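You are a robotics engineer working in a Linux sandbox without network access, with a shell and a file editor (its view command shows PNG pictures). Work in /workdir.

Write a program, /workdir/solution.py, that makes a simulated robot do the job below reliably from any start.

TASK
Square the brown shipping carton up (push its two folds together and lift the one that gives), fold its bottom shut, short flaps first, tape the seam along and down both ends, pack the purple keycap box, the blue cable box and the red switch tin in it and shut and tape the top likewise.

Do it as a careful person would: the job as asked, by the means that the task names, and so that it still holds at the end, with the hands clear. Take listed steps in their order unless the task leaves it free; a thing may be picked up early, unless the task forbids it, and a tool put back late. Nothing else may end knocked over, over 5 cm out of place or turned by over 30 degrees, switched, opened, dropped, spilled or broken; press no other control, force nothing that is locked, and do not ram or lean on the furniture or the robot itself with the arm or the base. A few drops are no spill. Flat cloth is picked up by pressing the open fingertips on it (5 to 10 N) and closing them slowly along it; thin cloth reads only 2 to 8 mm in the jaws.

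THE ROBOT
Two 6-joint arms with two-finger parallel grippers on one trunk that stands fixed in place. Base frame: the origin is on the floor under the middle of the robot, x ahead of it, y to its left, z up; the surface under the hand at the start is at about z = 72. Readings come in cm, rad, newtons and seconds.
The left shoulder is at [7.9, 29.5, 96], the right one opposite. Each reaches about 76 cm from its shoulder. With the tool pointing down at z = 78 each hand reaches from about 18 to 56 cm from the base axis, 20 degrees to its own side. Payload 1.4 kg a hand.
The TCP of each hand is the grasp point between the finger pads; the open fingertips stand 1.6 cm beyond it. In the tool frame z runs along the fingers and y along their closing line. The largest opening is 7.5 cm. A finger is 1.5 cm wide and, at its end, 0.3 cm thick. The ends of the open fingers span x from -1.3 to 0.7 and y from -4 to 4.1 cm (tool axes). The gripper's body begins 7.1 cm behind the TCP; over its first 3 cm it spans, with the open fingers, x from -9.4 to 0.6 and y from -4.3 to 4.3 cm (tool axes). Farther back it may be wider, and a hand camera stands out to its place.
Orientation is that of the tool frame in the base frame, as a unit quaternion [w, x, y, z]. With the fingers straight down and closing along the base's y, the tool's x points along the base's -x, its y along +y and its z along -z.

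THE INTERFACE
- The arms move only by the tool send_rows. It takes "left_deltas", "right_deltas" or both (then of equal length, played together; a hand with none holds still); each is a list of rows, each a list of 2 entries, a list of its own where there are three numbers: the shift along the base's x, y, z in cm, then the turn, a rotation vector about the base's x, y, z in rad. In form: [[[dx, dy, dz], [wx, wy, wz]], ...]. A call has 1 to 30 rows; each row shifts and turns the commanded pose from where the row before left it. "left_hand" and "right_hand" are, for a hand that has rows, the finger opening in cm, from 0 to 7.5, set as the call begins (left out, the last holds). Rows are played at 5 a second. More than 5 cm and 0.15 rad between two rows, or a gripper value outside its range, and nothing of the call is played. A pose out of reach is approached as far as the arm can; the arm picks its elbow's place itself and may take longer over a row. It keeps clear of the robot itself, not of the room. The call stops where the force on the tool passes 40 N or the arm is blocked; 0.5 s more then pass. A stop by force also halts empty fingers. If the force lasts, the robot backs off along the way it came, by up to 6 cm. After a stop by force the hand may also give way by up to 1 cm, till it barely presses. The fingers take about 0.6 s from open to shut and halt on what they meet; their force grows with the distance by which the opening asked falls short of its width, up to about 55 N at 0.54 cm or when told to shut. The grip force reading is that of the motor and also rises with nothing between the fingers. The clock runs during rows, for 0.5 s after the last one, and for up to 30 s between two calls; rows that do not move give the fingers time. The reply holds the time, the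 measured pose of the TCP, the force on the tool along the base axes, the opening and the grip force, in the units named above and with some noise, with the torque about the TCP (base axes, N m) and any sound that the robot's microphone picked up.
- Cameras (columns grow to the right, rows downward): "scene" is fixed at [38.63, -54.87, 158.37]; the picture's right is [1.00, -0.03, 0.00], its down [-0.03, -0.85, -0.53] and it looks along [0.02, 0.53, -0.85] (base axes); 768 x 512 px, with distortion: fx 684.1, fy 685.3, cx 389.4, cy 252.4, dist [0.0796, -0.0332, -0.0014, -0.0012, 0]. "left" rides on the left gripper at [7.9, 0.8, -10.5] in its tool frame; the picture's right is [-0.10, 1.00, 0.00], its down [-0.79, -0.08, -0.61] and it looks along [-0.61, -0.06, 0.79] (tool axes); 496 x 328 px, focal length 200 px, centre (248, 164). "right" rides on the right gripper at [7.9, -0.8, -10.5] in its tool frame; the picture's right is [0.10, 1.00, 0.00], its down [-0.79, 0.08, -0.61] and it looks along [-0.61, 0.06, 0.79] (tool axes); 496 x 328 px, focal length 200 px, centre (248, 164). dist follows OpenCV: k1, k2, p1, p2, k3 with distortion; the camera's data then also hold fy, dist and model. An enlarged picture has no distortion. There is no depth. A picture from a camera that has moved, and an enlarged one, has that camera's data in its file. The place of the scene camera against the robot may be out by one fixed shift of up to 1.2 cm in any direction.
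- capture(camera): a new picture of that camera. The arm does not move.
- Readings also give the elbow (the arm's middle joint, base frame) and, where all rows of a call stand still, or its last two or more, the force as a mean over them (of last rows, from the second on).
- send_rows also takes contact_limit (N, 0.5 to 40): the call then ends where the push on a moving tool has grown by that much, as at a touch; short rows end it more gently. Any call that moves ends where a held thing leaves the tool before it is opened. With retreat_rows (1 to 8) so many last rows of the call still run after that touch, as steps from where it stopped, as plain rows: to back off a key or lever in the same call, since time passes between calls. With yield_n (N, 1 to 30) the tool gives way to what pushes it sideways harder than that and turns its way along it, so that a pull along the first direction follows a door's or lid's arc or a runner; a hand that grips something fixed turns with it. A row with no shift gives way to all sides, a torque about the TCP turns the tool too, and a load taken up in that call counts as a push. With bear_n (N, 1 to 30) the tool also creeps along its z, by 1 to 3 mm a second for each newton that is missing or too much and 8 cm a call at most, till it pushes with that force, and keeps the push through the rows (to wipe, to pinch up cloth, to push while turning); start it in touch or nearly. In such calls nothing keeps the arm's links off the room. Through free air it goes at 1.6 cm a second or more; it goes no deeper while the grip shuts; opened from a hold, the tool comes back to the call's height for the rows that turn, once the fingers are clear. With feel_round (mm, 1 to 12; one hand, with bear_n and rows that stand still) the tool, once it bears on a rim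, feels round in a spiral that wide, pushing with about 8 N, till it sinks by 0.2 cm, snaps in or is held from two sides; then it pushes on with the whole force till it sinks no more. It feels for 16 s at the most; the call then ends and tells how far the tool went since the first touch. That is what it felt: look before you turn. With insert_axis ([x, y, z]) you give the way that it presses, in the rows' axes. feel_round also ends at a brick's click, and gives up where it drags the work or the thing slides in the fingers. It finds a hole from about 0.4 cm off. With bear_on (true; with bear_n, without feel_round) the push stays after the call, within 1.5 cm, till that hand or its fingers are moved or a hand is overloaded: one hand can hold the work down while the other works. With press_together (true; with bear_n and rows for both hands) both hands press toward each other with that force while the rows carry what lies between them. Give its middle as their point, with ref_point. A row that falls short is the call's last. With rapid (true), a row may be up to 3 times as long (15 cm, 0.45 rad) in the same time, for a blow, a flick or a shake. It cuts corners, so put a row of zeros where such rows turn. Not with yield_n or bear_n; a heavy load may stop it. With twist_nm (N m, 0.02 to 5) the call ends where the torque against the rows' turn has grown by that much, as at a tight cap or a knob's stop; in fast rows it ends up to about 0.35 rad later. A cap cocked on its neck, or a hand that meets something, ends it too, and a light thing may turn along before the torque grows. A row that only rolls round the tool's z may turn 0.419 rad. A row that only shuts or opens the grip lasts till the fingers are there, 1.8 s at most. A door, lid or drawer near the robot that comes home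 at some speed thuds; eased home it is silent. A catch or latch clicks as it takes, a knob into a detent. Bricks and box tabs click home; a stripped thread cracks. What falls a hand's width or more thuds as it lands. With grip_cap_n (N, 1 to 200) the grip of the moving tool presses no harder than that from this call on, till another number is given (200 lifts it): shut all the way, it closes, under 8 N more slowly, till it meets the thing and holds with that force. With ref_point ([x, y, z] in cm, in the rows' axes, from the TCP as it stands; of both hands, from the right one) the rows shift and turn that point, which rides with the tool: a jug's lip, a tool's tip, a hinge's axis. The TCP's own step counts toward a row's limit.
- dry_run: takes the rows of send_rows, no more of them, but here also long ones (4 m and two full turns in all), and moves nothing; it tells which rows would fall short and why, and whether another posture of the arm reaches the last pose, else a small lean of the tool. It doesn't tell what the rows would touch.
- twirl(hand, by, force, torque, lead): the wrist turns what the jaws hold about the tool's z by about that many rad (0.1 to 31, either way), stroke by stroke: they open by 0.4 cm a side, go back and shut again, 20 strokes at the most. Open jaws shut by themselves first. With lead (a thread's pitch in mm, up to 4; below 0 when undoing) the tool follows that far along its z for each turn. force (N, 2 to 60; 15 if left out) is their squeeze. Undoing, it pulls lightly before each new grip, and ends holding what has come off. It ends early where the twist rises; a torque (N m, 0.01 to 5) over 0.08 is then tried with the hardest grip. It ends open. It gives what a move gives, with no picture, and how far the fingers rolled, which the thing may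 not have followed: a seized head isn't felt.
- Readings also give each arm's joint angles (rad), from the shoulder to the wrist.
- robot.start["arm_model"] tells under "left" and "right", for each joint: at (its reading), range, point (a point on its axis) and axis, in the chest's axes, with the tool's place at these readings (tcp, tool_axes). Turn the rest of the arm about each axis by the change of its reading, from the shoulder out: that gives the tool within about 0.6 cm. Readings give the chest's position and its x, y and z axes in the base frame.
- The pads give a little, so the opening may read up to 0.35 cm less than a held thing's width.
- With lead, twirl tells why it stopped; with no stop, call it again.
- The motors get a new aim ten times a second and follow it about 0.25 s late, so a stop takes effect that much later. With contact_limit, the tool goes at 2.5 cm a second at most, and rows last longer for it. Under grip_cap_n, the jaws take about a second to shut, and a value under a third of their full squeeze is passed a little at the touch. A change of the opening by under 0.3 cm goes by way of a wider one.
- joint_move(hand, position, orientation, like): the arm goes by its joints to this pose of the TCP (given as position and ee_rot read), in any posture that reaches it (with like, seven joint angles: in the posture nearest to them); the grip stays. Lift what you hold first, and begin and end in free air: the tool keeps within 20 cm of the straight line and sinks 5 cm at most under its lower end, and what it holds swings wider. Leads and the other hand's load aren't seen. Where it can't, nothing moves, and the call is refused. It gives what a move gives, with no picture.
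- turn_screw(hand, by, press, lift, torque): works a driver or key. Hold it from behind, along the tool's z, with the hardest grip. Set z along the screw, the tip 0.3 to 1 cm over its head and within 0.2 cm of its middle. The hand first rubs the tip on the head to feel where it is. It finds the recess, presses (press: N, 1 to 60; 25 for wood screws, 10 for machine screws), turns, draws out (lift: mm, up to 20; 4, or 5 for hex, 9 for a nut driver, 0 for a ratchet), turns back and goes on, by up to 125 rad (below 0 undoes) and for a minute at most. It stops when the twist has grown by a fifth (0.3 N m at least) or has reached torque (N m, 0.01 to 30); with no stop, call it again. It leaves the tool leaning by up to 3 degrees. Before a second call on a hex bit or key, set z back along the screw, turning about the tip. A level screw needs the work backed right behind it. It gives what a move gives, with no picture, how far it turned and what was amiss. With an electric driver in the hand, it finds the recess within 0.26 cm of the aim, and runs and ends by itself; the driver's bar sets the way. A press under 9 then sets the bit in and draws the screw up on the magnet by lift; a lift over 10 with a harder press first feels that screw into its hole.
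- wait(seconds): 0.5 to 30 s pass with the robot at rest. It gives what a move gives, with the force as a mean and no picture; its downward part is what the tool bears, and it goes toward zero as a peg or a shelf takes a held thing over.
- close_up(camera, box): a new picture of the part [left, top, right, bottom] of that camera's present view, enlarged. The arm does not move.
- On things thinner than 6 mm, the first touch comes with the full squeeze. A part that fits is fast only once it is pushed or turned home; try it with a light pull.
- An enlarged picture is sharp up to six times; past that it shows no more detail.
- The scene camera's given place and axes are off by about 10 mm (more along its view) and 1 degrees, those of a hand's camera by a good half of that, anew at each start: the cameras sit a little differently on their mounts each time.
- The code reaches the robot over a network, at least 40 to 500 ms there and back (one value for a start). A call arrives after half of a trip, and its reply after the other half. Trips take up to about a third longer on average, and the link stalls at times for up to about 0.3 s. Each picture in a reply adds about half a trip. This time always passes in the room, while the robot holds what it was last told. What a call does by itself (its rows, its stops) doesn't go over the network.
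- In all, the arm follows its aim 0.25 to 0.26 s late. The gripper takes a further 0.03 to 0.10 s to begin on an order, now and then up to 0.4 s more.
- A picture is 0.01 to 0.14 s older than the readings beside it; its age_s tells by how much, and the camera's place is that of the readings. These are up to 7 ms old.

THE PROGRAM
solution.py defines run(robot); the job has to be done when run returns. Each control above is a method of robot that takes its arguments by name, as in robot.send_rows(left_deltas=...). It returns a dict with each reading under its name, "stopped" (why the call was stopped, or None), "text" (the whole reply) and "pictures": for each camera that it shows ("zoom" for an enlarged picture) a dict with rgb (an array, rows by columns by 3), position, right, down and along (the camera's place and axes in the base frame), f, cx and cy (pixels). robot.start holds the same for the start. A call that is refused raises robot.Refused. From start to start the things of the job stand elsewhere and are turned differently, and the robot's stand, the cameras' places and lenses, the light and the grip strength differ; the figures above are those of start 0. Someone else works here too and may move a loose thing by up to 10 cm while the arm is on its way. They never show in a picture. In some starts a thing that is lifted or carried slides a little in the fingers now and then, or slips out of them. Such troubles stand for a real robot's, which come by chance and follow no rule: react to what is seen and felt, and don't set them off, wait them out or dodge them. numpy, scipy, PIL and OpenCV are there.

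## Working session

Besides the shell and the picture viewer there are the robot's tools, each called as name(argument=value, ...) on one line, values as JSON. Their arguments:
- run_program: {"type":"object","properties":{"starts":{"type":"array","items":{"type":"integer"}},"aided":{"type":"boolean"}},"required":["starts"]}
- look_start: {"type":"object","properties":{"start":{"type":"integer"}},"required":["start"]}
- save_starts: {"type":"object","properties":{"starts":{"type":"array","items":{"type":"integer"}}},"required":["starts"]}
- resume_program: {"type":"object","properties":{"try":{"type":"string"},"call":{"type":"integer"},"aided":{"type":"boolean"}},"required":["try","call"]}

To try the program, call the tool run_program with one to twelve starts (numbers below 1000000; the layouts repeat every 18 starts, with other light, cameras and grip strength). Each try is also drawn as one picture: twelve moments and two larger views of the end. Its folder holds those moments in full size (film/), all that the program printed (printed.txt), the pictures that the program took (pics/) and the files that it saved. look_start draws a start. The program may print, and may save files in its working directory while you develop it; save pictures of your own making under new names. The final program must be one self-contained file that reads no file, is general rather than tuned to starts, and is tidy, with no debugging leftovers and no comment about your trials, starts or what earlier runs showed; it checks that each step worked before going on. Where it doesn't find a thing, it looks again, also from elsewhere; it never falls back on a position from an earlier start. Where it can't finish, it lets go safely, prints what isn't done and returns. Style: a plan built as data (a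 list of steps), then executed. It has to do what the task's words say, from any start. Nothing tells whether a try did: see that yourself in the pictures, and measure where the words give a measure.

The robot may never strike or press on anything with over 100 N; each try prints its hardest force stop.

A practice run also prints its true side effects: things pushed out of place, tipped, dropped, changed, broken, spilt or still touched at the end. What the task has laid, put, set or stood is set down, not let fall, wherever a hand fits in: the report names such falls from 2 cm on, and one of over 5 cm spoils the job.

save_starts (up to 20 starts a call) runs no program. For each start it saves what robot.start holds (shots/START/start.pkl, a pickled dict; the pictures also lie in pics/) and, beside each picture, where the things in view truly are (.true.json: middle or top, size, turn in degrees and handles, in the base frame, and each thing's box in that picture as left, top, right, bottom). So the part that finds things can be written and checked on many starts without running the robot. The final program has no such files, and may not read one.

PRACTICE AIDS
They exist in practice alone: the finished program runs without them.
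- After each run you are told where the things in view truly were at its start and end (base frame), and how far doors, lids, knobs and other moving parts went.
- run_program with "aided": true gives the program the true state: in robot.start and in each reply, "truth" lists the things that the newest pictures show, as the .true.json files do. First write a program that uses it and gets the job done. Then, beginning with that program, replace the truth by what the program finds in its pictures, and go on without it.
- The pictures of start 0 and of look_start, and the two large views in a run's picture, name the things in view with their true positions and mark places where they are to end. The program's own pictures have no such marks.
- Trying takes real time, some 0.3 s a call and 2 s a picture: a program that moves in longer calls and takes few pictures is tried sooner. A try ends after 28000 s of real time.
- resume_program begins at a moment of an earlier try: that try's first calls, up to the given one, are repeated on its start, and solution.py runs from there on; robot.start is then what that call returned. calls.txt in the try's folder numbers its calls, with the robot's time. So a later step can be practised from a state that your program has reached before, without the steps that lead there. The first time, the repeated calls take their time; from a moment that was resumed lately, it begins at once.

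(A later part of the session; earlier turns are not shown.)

run_program(starts=[19,20,22,23,24,26,27,33], aided=true)

```text
start 19: the program ran to its end; ended at 289 s after 166 calls; force stops 0; side effects: none; picture: runs/058_start19/film.png
truly, at the start (base frame, cm): brown shipping carton middle [32.3, -9.1, 73.1], turned -92.0 degrees; purple keycap box middle [34.6, 15.6, 74.4], turned 166.0 degrees; brown shipping carton inside top [28.1, -8.9, 80.7], turned -92.0 degrees; blue cable box middle [49.7, 6.5, 74.7], turned -175.0 degrees; red switch tin middle [48.9, 23.9, 74.7], turned 150.0 degrees; brown shipping carton left wall middle [32.4, -6.1, 73.7], turned to 2.0 degrees (shut 90.0, open 0.0); brown shipping carton left bottom flap middle [24.2, -5.8, 73.7], turned to 0.0 degrees (shut 90.0, open 0.0); brown shipping carton front bottom flap middle [23.7, -8.8, 73.1], turned to 0.0 degrees (shut 90.0, open 0.0); packing board middle [37.0, -15.3, 72.4], turned -92.0 degrees; brown shipping carton back wall middle [31.7, -24.1, 74.0], turned to 178.0 degrees (shut 90.0, open 0.0); brown shipping carton left top flap middle [40.6, -6.4, 73.7], turned to 0.0 degrees (shut 90.0, open 0.0); brown shipping carton front top flap middle [40.9, -9.4, 73.1], turned to 0.0 degrees (shut 90.0, open 0.0); brown shipping carton back bottom flap middle [23.1, -23.7, 74.0], turned to 0.0 degrees (shut 90.0, open 0.0); brown shipping carton back top flap middle [40.4, -24.4, 74.0], turned to 0.0 degrees (shut 90.0, open 0.0); brown shipping carton right wall middle [31.6, -27.1, 73.3], turned to 2.0 degrees (shut 90.0, open 0.0); brown shipping carton right bottom flap middle [23.4, -26.8, 73.3], turned to -0.0 degrees (shut 90.0, open 0.0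)
truly, at the end (base frame, cm): brown shipping carton middle [32.9, -3.0, 73.1], turned -95.0 degrees; purple keycap box middle [25.8, 31.3, 73.5], turned 90.0 degrees; brown shipping carton inside top [28.8, -2.7, 80.7], turned -95.0 degrees; brown shipping carton left top flap middle [41.4, -0.7, 73.7], turned to 0.0 degrees (shut 90.0, open 0.0); brown shipping carton left wall middle [33.2, 0.0, 73.7], turned to 2.0 degrees (shut 90.0, open 0.0); brown shipping carton front top flap middle [41.5, -3.8, 73.1], turned to 0.0 degrees (shut 90.0, open 0.0); red tape gun middle [36.7, -49.7, 75.8], turned 44.0 degrees; brown shipping carton right top flap middle [39.6, -21.7, 73.3], turned to -0.0 degrees (shut 90.0, open 0.0); brown shipping carton back top flap middle [40.3, -18.7, 74.0], turned to 0.0 degrees (shut 90.0, open 0.0); brown shipping carton left bottom flap middle [25.0, 0.7, 73.7], turned to 0.0 degrees (shut 90.0, open 0.0); brown shipping carton right wall middle [31.4, -21.0, 73.3], turned to 2.0 degrees (shut 90.0, open 0.0); brown shipping carton front bottom flap middle [24.3, -2.3, 73.1], turned to 0.0 degrees (shut 90.0, open 0.0); brown shipping carton back wall middle [31.7, -18.0, 74.0], turned to 178.0 degrees (shut 90.0, open 0.0); packing board middle [37.0, -15.3, 72.4], turned -92.0 degrees; brown shipping carton right bottom flap middle [23.2, -20.3, 73.3], turned to -0.0 degrees (shut 90.0, open 0.0); brown shipping carton back bottom flap middle [23.1, -17.3, 74.0], turned to 0.0 degrees (shut 90.0, open 0.0)
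truly, parts that move: brown shipping carton left wall turns from 90 (shut) to 0 (open) degrees: 2 at the start, 2 to 2 on the way, 2 at the end; brown shipping carton left bottom flap turns from 90 (shut) to 0 (open) degrees: 0 at the start, 0 to 0 on the way, 0 at the end; brown shipping carton front bottom flap turns from 90 (shut) to 0 (open) degrees: 0 at the start, 0 to 0 on the way, 0 at the end; brown shipping carton back wall turns from 90 (shut) to 0 (open) degrees: 178 at the start, 178 to 178 on the way, 178 at the end; brown shipping carton left top flap turns from 90 (shut) to 0 (open) degrees: 0 at the start, 0 to 0 on the way, 0 at the end; brown shipping carton front top flap turns from 90 (shut) to 0 (open) degrees: 0 at the start, 0 to 0 on the way, 0 at the end; brown shipping carton back bottom flap turns from 90 (shut) to 0 (open) degrees: 0 at the start, 0 to 0 on the way, 0 at the end; brown shipping carton back top flap turns from 90 (shut) to 0 (open) degrees: 0 at the start, 0 to 0 on the way, 0 at the end
2:108 3:120 clock None T [ 32.3 -10.5  73.5] -5 t0 w178 b 0? 0? 0 0 t 0 0 0 0
#79 stopped in row 5 (left hand): the held thing left the tool; the commanded pose is now the  [('make_room', 1261), ('set_aside', 1242), ('pick', 1201)]
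#137 the flat carton did not go to its place [('square', 1384), ('place_flat', 1353)]
#160 the flat carton did not go to its place [('square', 1384), ('place_flat', 1353)]
FAIL #163 RuntimeError('too many troubles') [('run', 1978), ('steps', 1973), ('attempt', 1867), ('DEBUG_TROUBLE', 1963)] T [ 32.3 -10.5  73.5] -5 t0 w178 b 0? 0? 0 0 t 0 0 0 0

start 20: the program ran to its end; ended at 317 s after 163 calls; force stops 0; side effects: none; picture: runs/058_start20/film.png
truly, at the start (base frame, cm): brown shipping carton middle [45.0, -8.3, 73.1], turned -93.0 degrees; purple keycap box middle [39.6, 21.6, 74.4], turned -46.0 degrees; brown shipping carton inside top [40.8, -8.1, 80.7], turned -93.0 degrees; blue cable box middle [66.3, 14.8, 74.7], turned -93.0 degrees; red switch tin middle [58.4, 8.2, 75.0], turned -68.0 degrees; brown shipping carton back bottom flap middle [35.6, -22.8, 74.0], turned to 0.0 degrees (shut 90.0, open 0.0); brown shipping carton right bottom flap middle [35.9, -25.8, 73.3], turned to -0.0 degrees (shut 90.0, open 0.0); brown shipping carton back wall middle [44.3, -23.2, 74.0], turned to 178.0 degrees (shut 90.0, open 0.0); brown shipping carton front bottom flap middle [36.4, -7.8, 73.1], turned to 0.0 degrees (shut 90.0, open 0.0); brown shipping carton right wall middle [44.1, -26.3, 73.3], turned to 2.0 degrees (shut 90.0, open 0.0); brown shipping carton left bottom flap middle [36.9, -4.9, 73.7], turned to 0.0 degrees (shut 90.0, open 0.0); packing board middle [47.6, -15.9, 72.4], turned -93.0 degrees; brown shipping carton left wall middle [45.1, -5.2, 73.7], turned to 2.0 degrees (shut 90.0, open 0.0); brown shipping carton back top flap middle [52.9, -23.6, 74.0], turned to 0.0 degrees (shut 90.0, open 0.0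); brown shipping carton right top flap middle [52.4, -26.6, 73.3], turned to -0.0 degrees (shut 90.0, open 0.0); brown shipping carton front top flap middle [53.6, -8.7, 73.1], turned to 0.0 degrees (shut 90.0, open 0.0)
truly, at the end (base frame, cm): purple keycap box middle [52.2, 27.1, 73.5], turned -1.0 degrees; brown shipping carton inside top [40.8, -8.1, 80.7], turned -93.0 degrees; blue cable box middle [30.0, 29.0, 73.8], turned -91.0 degrees; red switch tin middle [51.6, 36.1, 74.1], turned -71.0 degrees; red tape gun middle [42.3, -48.8, 75.8], turned 44.0 degrees; yellow tray middle [62.2, -65.5, 73.5], turned -90.0 degrees; brown shipping carton right wall middle [44.1, -26.3, 73.3], turned to 2.0 degrees (shut 90.0, open 0.0); brown shipping carton right bottom flap middle [35.9, -25.8, 73.3], turned to -0.0 degrees (shut 90.0, open 0.0); brown shipping carton right top flap middle [52.4, -26.6, 73.3], turned to -0.0 degrees (shut 90.0, open 0.0); brown shipping carton back wall middle [44.3, -23.2, 74.0], turned to 178.0 degrees (shut 90.0, open 0.0); brown shipping carton back bottom flap middle [35.7, -22.8, 74.0], turned to 0.0 degrees (shut 90.0, open 0.0); brown shipping carton back top flap middle [52.9, -23.6, 74.0], turned to 0.0 degrees (shut 90.0, open 0.0); folded purple t-shirt middle [39.5, 59.9, 75.1], turned -89.0 degrees; folded purple t-shirt middle [39.2, 60.2, 73.0], turned -91.0 degrees; packing board middle [47.6, -15.9, 72.4], turned -93.0 degrees
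truly, parts that move: brown shipping carton back bottom flap turns from 90 (shut) to 0 (open) degrees: 0 at the start, 0 to 0 on the way, 0 at the end; brown shipping carton right bottom flap turns from 90 (shut) to 0 (open) degrees: -0 at the start, -0 to -0 on the way, -0 at the end; brown shipping carton back wall turns from 90 (shut) to 0 (open) degrees: 178 at the start, 178 to 178 on the way, 178 at the end; brown shipping carton front bottom flap turns from 90 (shut) to 0 (open) degrees: 0 at the start, 0 to 0 on the way, 0 at the end; brown shipping carton right wall turns from 90 (shut) to 0 (open) degrees: 2 at the start, 2 to 2 on the way, 2 at the end; brown shipping carton left bottom flap turns from 90 (shut) to 0 (open) degrees: 0 at the start, 0 to 0 on the way, 0 at the end; brown shipping carton left wall turns from 90 (shut) to 0 (open) degrees: 2 at the start, 2 to 2 on the way, 2 at the end; brown shipping carton back top flap turns from 90 (shut) to 0 (open) degrees: 0 at the start, 0 to 0 on the way, 0 at the end
1:49 2:127 clock None T? [ 44.6 -15.8  73.5] -3 t0 w178 b 0 0 0? 0? t 0 0 0? 0?
#60 stopped in row 5 (left hand): the held thing left the tool; the commanded pose is now the  [('make_room', 1261), ('set_aside', 1242), ('pick', 1201)]
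#140 the tape gun did not go where it should [('turn_gun', 1308), ('slide_gun', 1302)]
#157 the tape gun did not go where it should [('turn_gun', 1308), ('slide_gun', 1302)]
FAIL #160 RuntimeError('too many troubles') [('run', 1978), ('steps', 1973), ('attempt', 1867), ('DEBUG_TROUBLE', 1963)] T? [ 44.6 -15.8  73.5] -3 t0 w178 b 0 0 0? 0? t 0 0 0? 0?

start 22: the program ran to its end; ended at 392 s after 199 calls; force stops 0; side effects: none; picture: runs/058_start22/film.png
truly, at the start (base frame, cm): brown shipping carton middle [38.4, -11.1, 73.1], turned -90.0 degrees; purple keycap box middle [48.4, 21.3, 74.2], turned 127.0 degrees; brown shipping carton inside top [34.2, -11.1, 80.7], turned -90.0 degrees; blue cable box middle [42.9, 7.6, 74.7], turned -68.0 degrees; red switch tin middle [54.6, 3.0, 75.0], turned 14.0 degrees; brown shipping carton left bottom flap middle [30.2, -8.1, 73.7], turned to 0.0 degrees (shut 90.0, open 0.0); brown shipping carton front bottom flap middle [29.7, -11.1, 73.1], turned to 0.0 degrees (shut 90.0, open 0.0); brown shipping carton left wall middle [38.4, -8.1, 73.7], turned to 2.0 degrees (shut 90.0, open 0.0); brown shipping carton back bottom flap middle [29.7, -26.1, 74.0], turned to 0.0 degrees (shut 90.0, open 0.0); brown shipping carton back wall middle [38.3, -26.1, 74.0], turned to 178.0 degrees (shut 90.0, open 0.0); packing board middle [41.3, -18.6, 72.4], turned -90.0 degrees; brown shipping carton left top flap middle [46.6, -8.2, 73.7], turned to 0.0 degrees (shut 90.0, open 0.0); brown shipping carton front top flap middle [47.0, -11.2, 73.1], turned to 0.0 degrees (shut 90.0, open 0.0); brown shipping carton back top flap middle [46.9, -26.2, 74.0], turned to 0.0 degrees (shut 90.0, open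 0.0); red tape gun middle [39.6, -47.4, 75.8], turned 5.0 degrees
truly, at the end (base frame, cm): brown shipping carton middle [43.4, -9.6, 73.1], turned -92.0 degrees; purple keycap box middle [28.5, 29.2, 73.5], turned 89.0 degrees; blue cable box middle [52.4, 34.1, 73.8], turned -90.0 degrees; red switch tin middle [42.4, 30.3, 74.1], turned 105.0 degrees; folded purple t-shirt middle [34.5, 54.9, 75.1], turned -89.0 degrees; red tape gun middle [40.8, -52.7, 75.8], turned 43.0 degrees; folded purple t-shirt middle [34.2, 55.2, 73.0], turned -91.0 degrees; brown shipping carton right bottom flap middle [34.7, -19.9, 80.7], turned to -0.0 degrees (shut 90.0, open 0.0); brown shipping carton right wall middle [42.9, -20.2, 80.8], turned to 90.0 degrees (shut 90.0, open 0.0)
truly, parts that move: brown shipping carton left bottom flap turns from 90 (shut) to 0 (open) degrees: 0 at the start, 0 to 0 on the way, 0 at the end; brown shipping carton front bottom flap turns from 90 (shut) to 0 (open) degrees: 0 at the start, 0 to 0.6 on the way, 0.6 at the end; brown shipping carton left wall turns from 90 (shut) to 0 (open) degrees: 2 at the start, 2 to 135 on the way, 90 at the end; brown shipping carton back bottom flap turns from 90 (shut) to 0 (open) degrees: 0 at the start, 0 to 0.3 on the way, 0.3 at the end; brown shipping carton back wall turns from 90 (shut) to 0 (open) degrees: 178 at the start, 45 to 178 on the way, 90 at the end; brown shipping carton left top flap turns from 90 (shut) to 0 (open) degrees: 0 at the start, 0 to 0 on the way, 0 at the end; brown shipping carton front top flap turns from 90 (shut) to 0 (open) degrees: 0 at the start, 0 to 1.1 on the way, 1.1 at the end; brown shipping carton back top flap turns from 90 (shut) to 0 (open) degrees: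 0 at the start, 0 to 0 on the way, 0 at the end
3:120 4:145 clock None T? [43.4 -9.6 80.8] -2 t0 w90? b 0 0? 0? 0? t 0? 0? 0? 1?
#166 the carton is not as it should be [('stand', 1436), ('see_carton', 1126)]
#179 the carton is not as it should be [('stand', 1424), ('approach', 1140), ('see_carton', 1126)]
#193 the carton is not as it should be [('stand', 1424), ('approach', 1140), ('see_carton', 1126)]
FAIL #196 RuntimeError('too many troubles') [('run', 1978), ('steps', 1973), ('attempt', 1867), ('DEBUG_TROUBLE', 1963)] T? [43.4 -9.6 80.8] -2 t0 w90? b 0 0? 0? 0? t 0? 0? 0? 1?

start 23: the program ran to its end; ended at 272 s after 159 calls; force stops 0; side effects: none; picture: runs/058_start23/film.png
truly, at the start (base frame, cm): purple keycap box middle [38.4, 8.3, 74.4], turned 178.0 degrees; brown shipping carton inside top [44.7, -17.2, 80.7], turned -89.0 degrees; blue cable box middle [51.5, 3.7, 74.7], turned 100.0 degrees; red switch tin middle [59.0, 12.2, 75.0], turned -10.0 degrees; brown shipping carton left bottom flap middle [40.6, -14.3, 73.7], turned to 0.0 degrees (shut 90.0, open 0.0); brown shipping carton front bottom flap middle [40.3, -17.3, 73.1], turned to 0.0 degrees (shut 90.0, open 0.0); brown shipping carton left wall middle [48.9, -14.1, 73.7], turned to 2.0 degrees (shut 90.0, open 0.0); brown shipping carton back bottom flap middle [40.6, -32.3, 74.0], turned to 0.0 degrees (shut 90.0, open 0.0); brown shipping carton right bottom flap middle [41.0, -35.3, 73.3], turned to -0.0 degrees (shut 90.0, open 0.0); brown shipping carton back wall middle [49.2, -32.1, 74.0], turned to 178.0 degrees (shut 90.0, open 0.0); packing board middle [52.1, -24.6, 72.4], turned -89.0 degrees; brown shipping carton left top flap middle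 [57.1, -14.0, 73.7], turned to 0.0 degrees (shut 90.0, open 0.0); brown shipping carton right wall middle [49.3, -35.2, 73.3], turned to 2.0 degrees (shut 90.0, open 0.0); brown shipping carton front top flap middle [57.5, -17.0, 73.1], turned to 0.0 degrees (shut 90.0, open 0.0); brown shipping carton back top flap middle [57.8, -32.0, 74.0], turned to 0.0 degrees (shut 90.0, open 0.0); brown shipping carton right top flap middle [57.5, -35.0, 73.3], turned to -0.0 degrees (shut 90.0, open 0.0)
truly, at the end (base frame, cm): purple keycap box middle [52.1, 23.8, 73.5], turned -179.0 degrees; brown shipping carton inside top [44.7, -17.2, 80.7], turned -89.0 degrees; blue cable box middle [51.9, 32.5, 73.8], turned 179.0 degrees; red switch tin middle [33.1, 23.8, 74.1], turned -10.0 degrees; red tape gun middle [43.6, -57.4, 75.8], turned 45.0 degrees; brown shipping carton right bottom flap middle [41.0, -35.3, 73.3], turned to -0.0 degrees (shut 90.0, open 0.0); brown shipping carton right wall middle [49.3, -35.2, 73.3], turned to 2.0 degrees (shut 90.0, open 0.0); yellow tray middle [67.2, -75.5, 73.5], turned -90.0 degrees; brown shipping carton back bottom flap middle [40.6, -32.3, 74.0], turned to 0.0 degrees (shut 90.0, open 0.0); brown shipping carton back wall middle [49.2, -32.1, 74.0], turned to 178.0 degrees (shut 90.0, open 0.0); brown shipping carton right top flap middle [57.5, -35.0, 73.3], turned to -0.0 degrees (shut 90.0, open 0.0); folded purple t-shirt middle [44.5, 49.9, 75.1], turned -89.0 degrees; brown shipping carton back top flap middle [57.8, -32.0, 74.0], turned to 0.0 degrees (shut 90.0, open 0.0); folded purple t-shirt middle [44.2, 50.2, 73.0], turned -91.0 degrees; packing board middle [52.1, -24.6, 72.4], turned -89.0 degrees
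truly, parts that move: brown shipping carton left bottom flap turns from 90 (shut) to 0 (open) degrees: 0 at the start, 0 to 0 on the way, 0 at the end; brown shipping carton front bottom flap turns from 90 (shut) to 0 (open) degrees: 0 at the start, 0 to 0 on the way, 0 at the end; brown shipping carton left wall turns from 90 (shut) to 0 (open) degrees: 2 at the start, 2 to 2 on the way, 2 at the end; brown shipping carton back bottom flap turns from 90 (shut) to 0 (open) degrees: 0 at the start, 0 to 0 on the way, 0 at the end; brown shipping carton right bottom flap turns from 90 (shut) to 0 (open) degrees: -0 at the start, -0 to -0 on the way, -0 at the end; brown shipping carton back wall turns from 90 (shut) to 0 (open) degrees: 178 at the start, 178 to 178 on the way, 178 at the end; brown shipping carton left top flap turns from 90 (shut) to 0 (open) degrees: 0 at the start, 0 to 0 on the way, 0 at the end; brown shipping carton right wall turns from 90 (shut) to 0 (open) degrees: 2 at the start, 2 to 2 on the way, 2 at the end
1:48 2:104 clock None T? [ 49.  -24.6  73.5] 1 t0 w178 b 0 0 0? 0? t 0 0 0? 0?
#117 the tape gun did not go where it should [('turn_gun', 1308), ('slide_gun', 1302)]
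#134 the tape gun did not go where it should [('turn_gun', 1308), ('slide_gun', 1302)]
#153 the tape gun did not go where it should [('turn_gun', 1308), ('slide_gun', 1302)]
FAIL #156 RuntimeError('too many troubles') [('run', 1978), ('steps', 1973), ('attempt', 1867), ('DEBUG_TROUBLE', 1963)] T? [ 49.  -24.6  73.5] 1 t0 w178 b 0 0 0? 0? t 0 0 0? 0?

start 24: the program ran to its end; ended at 322 s after 185 calls; force stops 0; side effects: none; picture: runs/058_start24/film.png
truly, at the start (base frame, cm): brown shipping carton middle [34.1, -14.3, 73.1], turned -80.0 degrees; purple keycap box middle [24.6, 6.9, 74.4], turned 166.0 degrees; brown shipping carton inside top [29.9, -15.0, 80.7], turned -80.0 degrees; blue cable box middle [32.8, 17.0, 74.5], turned -94.0 degrees; red switch tin middle [48.1, 10.8, 75.0], turned 36.0 degrees; brown shipping carton back wall middle [36.7, -29.0, 74.0], turned to 178.0 degrees (shut 90.0, open 0.0); brown shipping carton back bottom flap middle [28.1, -30.5, 74.0], turned to 0.0 degrees (shut 90.0, open 0.0); packing board middle [37.4, -22.9, 72.4], turned -92.0 degrees; brown shipping carton right wall middle [37.2, -32.0, 73.3], turned to 2.0 degrees (shut 90.0, open 0.0); brown shipping carton right bottom flap middle [29.0, -33.4, 73.3], turned to -0.0 degrees (shut 90.0, open 0.0); brown shipping carton back top flap middle [45.2, -27.5, 74.0], turned to 0.0 degrees (shut 90.0, open 0.0); brown shipping carton right top flap middle [45.3, -30.6, 73.3], turned to -0.0 degrees (shut 90.0, open 0.0); brown shipping carton front bottom flap middle [25.6, -15.7, 73.1], turned to 0.0 degrees (shut 90.0, open 0.0); brown shipping carton left wall middle [33.6, -11.3, 73.7], turned to 2.0 degrees (shut 90.0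, open 0.0); folded purple t-shirt middle [29.5, 49.9, 75.1], turned -89.0 degrees; brown shipping carton left bottom flap middle [25.4, -12.7, 73.7], turned to 0.0 degrees (shut 90.0, open 0.0)
truly, at the end (base frame, cm): purple keycap box middle [26.0, 30.6, 73.5], turned 94.0 degrees; brown shipping carton inside top [29.3, -4.3, 80.7], turned -87.0 degrees; blue cable box middle [51.4, 23.0, 73.8], turned 179.0 degrees; red switch tin middle [51.6, 31.8, 74.1], turned 38.0 degrees; brown shipping carton left top flap middle [41.6, -0.7, 73.7], turned to 0.0 degrees (shut 90.0, open 0.0); brown shipping carton front top flap middle [42.1, -3.7, 73.1], turned to 0.0 degrees (shut 90.0, open 0.0); brown shipping carton left wall middle [33.4, -1.1, 73.7], turned to 2.0 degrees (shut 90.0, open 0.0); brown shipping carton left bottom flap middle [25.1, -1.5, 73.7], turned to 0.0 degrees (shut 90.0, open 0.0); packing board middle [37.4, -22.9, 72.4], turned -92.0 degrees; brown shipping carton right top flap middle [42.5, -21.7, 73.3], turned to -0.0 degrees (shut 90.0, open 0.0); red tape gun middle [36.8, -57.3, 75.8], turned 45.0 degrees; brown shipping carton right wall middle [34.3, -22.1, 73.3], turned to 2.0 degrees (shut 90.0, open 0.0); brown shipping carton front bottom flap middle [24.9, -4.5, 73.1], turned to 0.0 degrees (shut 90.0, open 0.0); brown shipping carton back top flap middle [42.8, -18.7, 74.0], turned to 0.0 degrees (shut 90.0, open 0.0); brown shipping carton back wall middle [34.2, -19.1, 74.0], turned to 178.0 degrees (shut 90.0, open 0.0); brown shipping carton right bottom flap middle [26.1, -22.5, 73.3], turned to -0.0 degrees (shut 90.0, open 0.0)
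truly, parts that move: brown shipping carton back wall turns from 90 (shut) to 0 (open) degrees: 178 at the start, 178 to 178 on the way, 178 at the end; brown shipping carton back bottom flap turns from 90 (shut) to 0 (open) degrees: 0 at the start, 0 to 0 on the way, 0 at the end; brown shipping carton right wall turns from 90 (shut) to 0 (open) degrees: 2 at the start, 2 to 2 on the way, 2 at the end; brown shipping carton right bottom flap turns from 90 (shut) to 0 (open) degrees: -0 at the start, -0 to -0 on the way, -0 at the end; brown shipping carton back top flap turns from 90 (shut) to 0 (open) degrees: 0 at the start, 0 to 0 on the way, 0 at the end; brown shipping carton right top flap turns from 90 (shut) to 0 (open) degrees: -0 at the start, -0 to -0 on the way, -0 at the end; brown shipping carton front bottom flap turns from 90 (shut) to 0 (open) degrees: 0 at the start, 0 to 0 on the way, 0 at the end; brown shipping carton left wall turns from 90 (shut) to 0 (open) degrees: 2 at the start, 2 to 2 on the way, 2 at the end
2:103 3:116 clock None T? [ 33.9 -11.6  73.5] 3 t0 w178 b 0 0? 0 0 t 0 0 0 0
#133 the flat carton did not go to its place [('square', 1384), ('place_flat', 1353)]
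#156 the flat carton did not go to its place [('square', 1384), ('place_flat', 1353)]
#179 the flat carton did not go to its place [('square', 1384), ('place_flat', 1353)]
FAIL #182 RuntimeError('too many troubles') [('run', 1978), ('steps', 1973), ('attempt', 1867), ('DEBUG_TROUBLE', 1963)] T? [ 33.9 -11.6  73.5] 3 t0 w178 b 0 0? 0 0 t 0 0 0 0

start 26: the program ran to its end; ended at 433 s after 229 calls; force stops 0; side effects: none; picture: runs/058_start26/film.png
truly, at the start (base frame, cm): brown shipping carton middle [34.3, -20.6, 73.1], turned -92.0 degrees; purple keycap box middle [26.3, -2.0, 74.4], turned -55.0 degrees; brown shipping carton inside top [30.1, -20.4, 80.7], turned -92.0 degrees; blue cable box middle [34.3, 11.5, 74.4], turned -18.0 degrees; red switch tin middle [48.0, -3.7, 75.0], turned 14.0 degrees; brown shipping carton front bottom flap middle [25.6, -20.3, 73.1], turned to 0.0 degrees (shut 90.0, open 0.0); brown shipping carton left bottom flap middle [26.1, -17.3, 73.7], turned to 0.0 degrees (shut 90.0, open 0.0); brown shipping carton left wall middle [34.3, -17.6, 73.7], turned to 2.0 degrees (shut 90.0, open 0.0); brown shipping carton back wall middle [33.8, -35.6, 74.0], turned to 178.0 degrees (shut 90.0, open 0.0); brown shipping carton back bottom flap middle [25.2, -35.3, 74.0], turned to 0.0 degrees (shut 90.0, open 0.0); packing board middle [37.0, -28.2, 72.4], turned -92.0 degrees; brown shipping carton left top flap middle [42.6, -17.8, 73.7], turned to 0.0 degrees (shut 90.0, open 0.0); brown shipping carton front top flap middle [42.9, -20.8, 73.1], turned to 0.0 degrees (shut 90.0, open 0.0); brown shipping carton back top flap middle [42.4, -35.8, 74.0], turned to 0.0 degrees (shut 90.0, open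 0.0); red tape gun middle [34.5, -56.9, 75.8], turned 3.0 degrees
truly, at the end (base frame, cm): brown shipping carton middle [46.7, -9.1, 73.1], turned -90.0 degrees; purple keycap box middle [26.0, 26.3, 73.5], turned -90.0 degrees; blue cable box middle [52.0, 24.1, 73.8], turned -90.0 degrees; red switch tin middle [41.5, 22.4, 74.1], turned 12.0 degrees; red tape gun middle [36.3, -62.5, 75.8], turned 44.0 degrees; brown shipping carton right bottom flap middle [38.4, -19.6, 80.8], turned to 0.0 degrees (shut 90.0, open 0.0); packing board middle [37.0, -28.1, 72.4], turned -92.0 degrees
truly, parts that move: brown shipping carton front bottom flap turns from 90 (shut) to 0 (open) degrees: 0 at the start, 0 to 0.3 on the way, 0.3 at the end; brown shipping carton left bottom flap turns from 90 (shut) to 0 (open) degrees: 0 at the start, 0 to 0 on the way, 0 at the end; brown shipping carton left wall turns from 90 (shut) to 0 (open) degrees: 2 at the start, 2 to 134.6 on the way, 90.6 at the end; brown shipping carton back wall turns from 90 (shut) to 0 (open) degrees: 178 at the start, 45.4 to 178 on the way, 89.4 at the end; brown shipping carton back bottom flap turns from 90 (shut) to 0 (open) degrees: 0 at the start, 0 to 0.6 on the way, 0.6 at the end; brown shipping carton left top flap turns from 90 (shut) to 0 (open) degrees: 0 at the start, 0 to 0 on the way, -0 at the end; brown shipping carton front top flap turns from 90 (shut) to 0 (open) degrees: 0 at the start, 0 to 1 on the way, 1 at the end; brown shipping carton back top flap turns from 90 (shut) to 0 (open) degrees: 0 at the start, 0 to 0.5 on the way, 0.4 at the end
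3:115 4:202 clock None T? [46.7 -9.  80.8] 0 t0 w89? b 0 0? 0? 0? t 0? 0? 0? 1?
#133 the flat carton did not go to its place [('square', 1384), ('place_flat', 1353)]
#158 the flat carton did not go to its place [('square', 1384), ('place_flat', 1353)]
#223 the carton is not as it should be [('stand', 1436), ('see_carton', 1126)]
FAIL #226 RuntimeError('too many troubles') [('run', 1978), ('steps', 1973), ('attempt', 1867), ('DEBUG_TROUBLE', 1963)] T? [46.7 -9.  80.8] 0 t0 w89? b 0 0? 0? 0? t 0? 0? 0? 1?

start 27: the program ran to its end; ended at 144 s after 64 calls; force stops 0; side effects: none; picture: runs/058_start27/film.png
truly, at the start (base frame, cm): purple keycap box middle [27.7, 22.7, 74.2], turned 172.0 degrees; brown shipping carton inside top [33.8, -13.8, 80.7], turned -24.0 degrees; blue cable box middle [57.6, 15.2, 74.7], turned -169.0 degrees; red switch tin middle [47.6, 9.6, 75.0], turned 110.0 degrees; folded purple t-shirt middle [29.5, 59.9, 75.1], turned -89.0 degrees; brown shipping carton left bottom flap middle [29.4, -16.3, 73.7], turned to 0.0 degrees (shut 90.0, open 0.0); brown shipping carton front bottom flap middle [32.0, -17.9, 73.1], turned to 0.0 degrees (shut 90.0, open 0.0); packing board middle [38.2, -16.3, 72.4], turned -91.0 degrees; brown shipping carton left wall middle [32.7, -8.7, 73.7], turned to 2.0 degrees (shut 90.0, open 0.0); folded purple t-shirt middle [29.2, 60.2, 73.0], turned -91.0 degrees; brown shipping carton back bottom flap middle [45.8, -23.9, 74.0], turned to 0.0 degrees (shut 90.0, open 0.0); brown shipping carton back wall middle [49.2, -16.0, 74.0], turned to 178.0 degrees (shut 90.0, open 0.0); brown shipping carton left top flap middle [36.0, -1.2, 73.7], turned to 0.0 degrees (shut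 90.0, open 0.0); brown shipping carton front top flap middle [39.0, -2.0, 73.1], turned to 0.0 degrees (shut 90.0, open 0.0); brown shipping carton right bottom flap middle [48.7, -24.7, 73.3], turned to -0.0 degrees (shut 90.0, open 0.0); brown shipping carton back top flap middle [52.7, -8.0, 74.0], turned to 0.0 degrees (shut 90.0, open 0.0)
truly, at the end (base frame, cm): brown shipping carton middle [35.5, -10.0, 73.1], turned -24.0 degrees; purple keycap box middle [27.7, 22.7, 74.2], turned 172.0 degrees; brown shipping carton inside top [33.8, -13.8, 80.7], turned -24.0 degrees; blue cable box middle [57.6, 15.2, 74.7], turned -169.0 degrees; red switch tin middle [47.6, 9.6, 75.0], turned 110.0 degrees; brown shipping carton left bottom flap middle [29.4, -16.3, 73.7], turned to 0.0 degrees (shut 90.0, open 0.0); brown shipping carton front bottom flap middle [32.0, -17.9, 73.1], turned to 0.0 degrees (shut 90.0, open 0.0); brown shipping carton left wall middle [32.7, -8.7, 73.7], turned to 2.0 degrees (shut 90.0, open 0.0); packing board middle [38.2, -16.3, 72.4], turned -91.0 degrees; folded purple t-shirt middle [29.5, 59.9, 75.1], turned -89.0 degrees; red tape gun middle [36.2, -45.1, 75.8], turned 4.0 degrees; brown shipping carton back bottom flap middle [45.8, -23.9, 74.0], turned to 0.0 degrees (shut 90.0, open 0.0); folded purple t-shirt middle [29.2, 60.2, 73.0], turned -91.0 degrees; brown shipping carton left top flap middle [36.0, -1.2, 73.7], turned to 0.0 degrees (shut 90.0, open 0.0); brown shipping carton front top flap middle [39.0, -2.0, 73.1], turned to 0.0 degrees (shut 90.0, open 0.0); brown shipping carton right bottom flap middle [48.7, -24.7, 73.3], turned to -0.0 degrees (shut 90.0, open 0.0)
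truly, parts that move: brown shipping carton left bottom flap turns from 90 (shut) to 0 (open) degrees: 0 at the start, 0 to 0 on the way, 0 at the end; brown shipping carton front bottom flap turns from 90 (shut) to 0 (open) degrees: 0 at the start, 0 to 0 on the way, 0 at the end; brown shipping carton left wall turns from 90 (shut) to 0 (open) degrees: 2 at the start, 2 to 2 on the way, 2 at the end; brown shipping carton back bottom flap turns from 90 (shut) to 0 (open) degrees: 0 at the start, 0 to 0 on the way, 0 at the end; brown shipping carton back wall turns from 90 (shut) to 0 (open) degrees: 178 at the start, 178 to 178 on the way, 178 at the end; brown shipping carton left top flap turns from 90 (shut) to 0 (open) degrees: 0 at the start, 0 to 0 on the way, 0 at the end; brown shipping carton front top flap turns from 90 (shut) to 0 (open) degrees: 0 at the start, 0 to 0 on the way, 0 at the end; brown shipping carton right bottom flap turns from 90 (shut) to 0 (open) degrees: -0 at the start, -0 to -0 on the way, -0 at the end
0:39 clock None T? [ 42.4 -13.   73.5] 66 t0 w178? b 0 0 0 0 t - 0? 0 0
#41 a move fell short [('survey', 1083), ('find', 1075), ('peer', 1065)]
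#49 a move fell short [('survey', 1083), ('find', 1075), ('peer', 1065)]
#58 a move fell short [('survey', 1083), ('find', 1075), ('peer', 1065)]
FAIL #61 RuntimeError('too many troubles') [('run', 1978), ('steps', 1973), ('attempt', 1867), ('DEBUG_TROUBLE', 1963)] T? [ 42.4 -13.   73.5] 66 t0 w178? b 0 0 0 0 t - 0? 0 0

start 33: the program ran to its end; ended at 439 s after 201 calls; force stops 0; side effects: none; picture: runs/058_start33/film.png
truly, at the start (base frame, cm): purple keycap box middle [24.3, 26.3, 74.4], turned -11.0 degrees; brown shipping carton inside top [40.0, 2.7, 80.7], turned -97.0 degrees; blue cable box middle [23.3, 9.6, 74.7], turned -172.0 degrees; red switch tin middle [43.3, 25.2, 75.0], turned -83.0 degrees; brown shipping carton back bottom flap middle [33.7, -11.6, 74.0], turned to 0.0 degrees (shut 90.0, open 0.0); packing board middle [37.0, -5.0, 72.4], turned -89.0 degrees; brown shipping carton right bottom flap middle [33.7, -14.7, 73.3], turned to -0.0 degrees (shut 90.0, open 0.0); brown shipping carton front bottom flap middle [35.6, 3.3, 73.1], turned to 0.0 degrees (shut 90.0, open 0.0); brown shipping carton left bottom flap middle [36.4, 6.2, 73.7], turned to 0.0 degrees (shut 90.0, open 0.0); brown shipping carton back wall middle [42.3, -12.7, 74.0], turned to 178.0 degrees (shut 90.0, open 0.0); brown shipping carton right wall middle [41.9, -15.7, 73.3], turned to 2.0 degrees (shut 90.0, open 0.0); brown shipping carton left wall middle [44.6, 5.1, 73.7], turned to 2.0 degrees (shut 90.0, open 0.0); brown shipping carton back top flap middle [50.8, -13.8, 74.0], turned to 0.0 degrees (shut 90.0, open 0.0); brown shipping carton right top flap middle [50.1, -16.8, 73.3], turned to -0.0 degrees (shut 90.0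, open 0.0); brown shipping carton front top flap middle [52.8, 1.0, 73.1], turned to 0.0 degrees (shut 90.0, open 0.0); brown shipping carton left top flap middle [52.8, 4.1, 73.7], turned to 0.0 degrees (shut 90.0, open 0.0)
truly, at the end (base frame, cm): brown shipping carton middle [46.3, 4.6, 73.1], turned -93.0 degrees; purple keycap box middle [26.4, 40.9, 73.5], turned -86.0 degrees; folded purple t-shirt middle [29.5, 64.9, 75.1], turned -89.0 degrees; folded purple t-shirt middle [29.2, 65.2, 73.0], turned -91.0 degrees; brown shipping carton left bottom flap middle [38.6, 15.7, 80.8], turned to 0.0 degrees (shut 90.0, open 0.0)
truly, parts that move: brown shipping carton back bottom flap turns from 90 (shut) to 0 (open) degrees: 0 at the start, 0 to 0.7 on the way, 0.7 at the end; brown shipping carton right bottom flap turns from 90 (shut) to 0 (open) degrees: -0 at the start, -0 to -0 on the way, -0 at the end; brown shipping carton front bottom flap turns from 90 (shut) to 0 (open) degrees: 0 at the start, 0 to 0.9 on the way, 0.9 at the end; brown shipping carton left bottom flap turns from 90 (shut) to 0 (open) degrees: 0 at the start, 0 to 0 on the way, 0 at the end; brown shipping carton back wall turns from 90 (shut) to 0 (open) degrees: 178 at the start, 46 to 178 on the way, 90.5 at the end; brown shipping carton right wall turns from 90 (shut) to 0 (open) degrees: 2 at the start, 2 to 134 on the way, 89.5 at the end; brown shipping carton left wall turns from 90 (shut) to 0 (open) degrees: 2 at the start, 2 to 134 on the way, 89.5 at the end; brown shipping carton back top flap turns from 90 (shut) to 0 (open) degrees: 0 at the start, 0 to 0 on the way, 0 at the end
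3:108 4:145 clock None T? [46.3  4.5 80.8] -3 t0 w90? b 0? 0? 0 0? t 0? 0? 0? 1?
#167 the carton is not as it should be [('stand', 1436), ('see_carton', 1126)]
#181 the carton is not as it should be [('stand', 1424), ('approach', 1140), ('see_carton', 1126)]
#195 the carton is not as it should be [('stand', 1424), ('approach', 1140), ('see_carton', 1126)]
FAIL #198 RuntimeError('too many troubles') [('run', 1978), ('steps', 1973), ('attempt', 1867), ('DEBUG_TROUBLE', 1963)] T? [46.3  4.5 80.8] -3 t0 w90? b 0? 0? 0 0? t 0? 0? 0? 1?
```

```bash
cd /workdir/src; ls -la; wc -l *.py
```

```text
total 160
drwxr-xr-x  2 agent agent  4096 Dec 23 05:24 .
drwxr-xr-x 10 agent agent  4096 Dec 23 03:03 ..
-rw-r--r--  1 agent agent  2973 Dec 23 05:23 a_geom.py
-rw-r--r--  1 agent agent 15896 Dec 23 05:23 b_arms.py
-rw-r--r--  1 agent agent  5752 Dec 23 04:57 c_things.py
-rw-r--r--  1 agent agent 17746 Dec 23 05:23 d_vision.py
-rw-r--r--  1 agent agent  5703 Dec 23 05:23 dbg.py
-rw-r--r--  1 agent agent  1908 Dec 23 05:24 dry.py
-rw-r--r--  1 agent agent  6023 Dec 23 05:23 e_job.py
-rw-r--r--  1 agent agent   846 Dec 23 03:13 ed.py
-rw-r--r--  1 agent agent  6739 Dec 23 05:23 f_see.py
-rw-r--r--  1 agent agent   980 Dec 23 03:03 fake.py
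-rw-r--r--  1 agent agent  6340 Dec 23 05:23 g_items.py
-rw-r--r--  1 agent agent  2021 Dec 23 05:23 h_gun.py
-rw-r--r--  1 agent agent  6839 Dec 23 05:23 i_square.py
-rw-r--r--  1 agent agent  8069 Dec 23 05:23 j_flaps.py
-rw-r--r--  1 agent agent  5186 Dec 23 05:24 k_tape.py
-rw-r--r--  1 agent agent  5158 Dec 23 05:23 l_pack.py
-rw-r--r--  1 agent agent  3277 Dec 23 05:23 m_plan.py
-rwxr-xr-x  1 agent agent   436 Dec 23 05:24 mk.sh
-rw-r--r--  1 agent agent    46 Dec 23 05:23 t1.py
-rw-r--r--  1 agent agent   272 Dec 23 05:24 t2.py
-rw-r--r--  1 agent agent   211 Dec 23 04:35 t3.py
-rw-r--r--  1 agent agent   327 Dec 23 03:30 tail.py
   114 a_geom.py
   317 b_arms.py
   143 c_things.py
   331 d_vision.py
    93 dbg.py
    29 dry.py
   116 e_job.py
    13 ed.py
   124 f_see.py
    16 fake.py
   121 g_items.py
    46 h_gun.py
   125 i_square.py
   156 j_flaps.py
   111 k_tape.py
    97 l_pack.py
    82 m_plan.py
     1 t1.py
     6 t2.py
     4 t3.py
     7 tail.py
  2052 total
```

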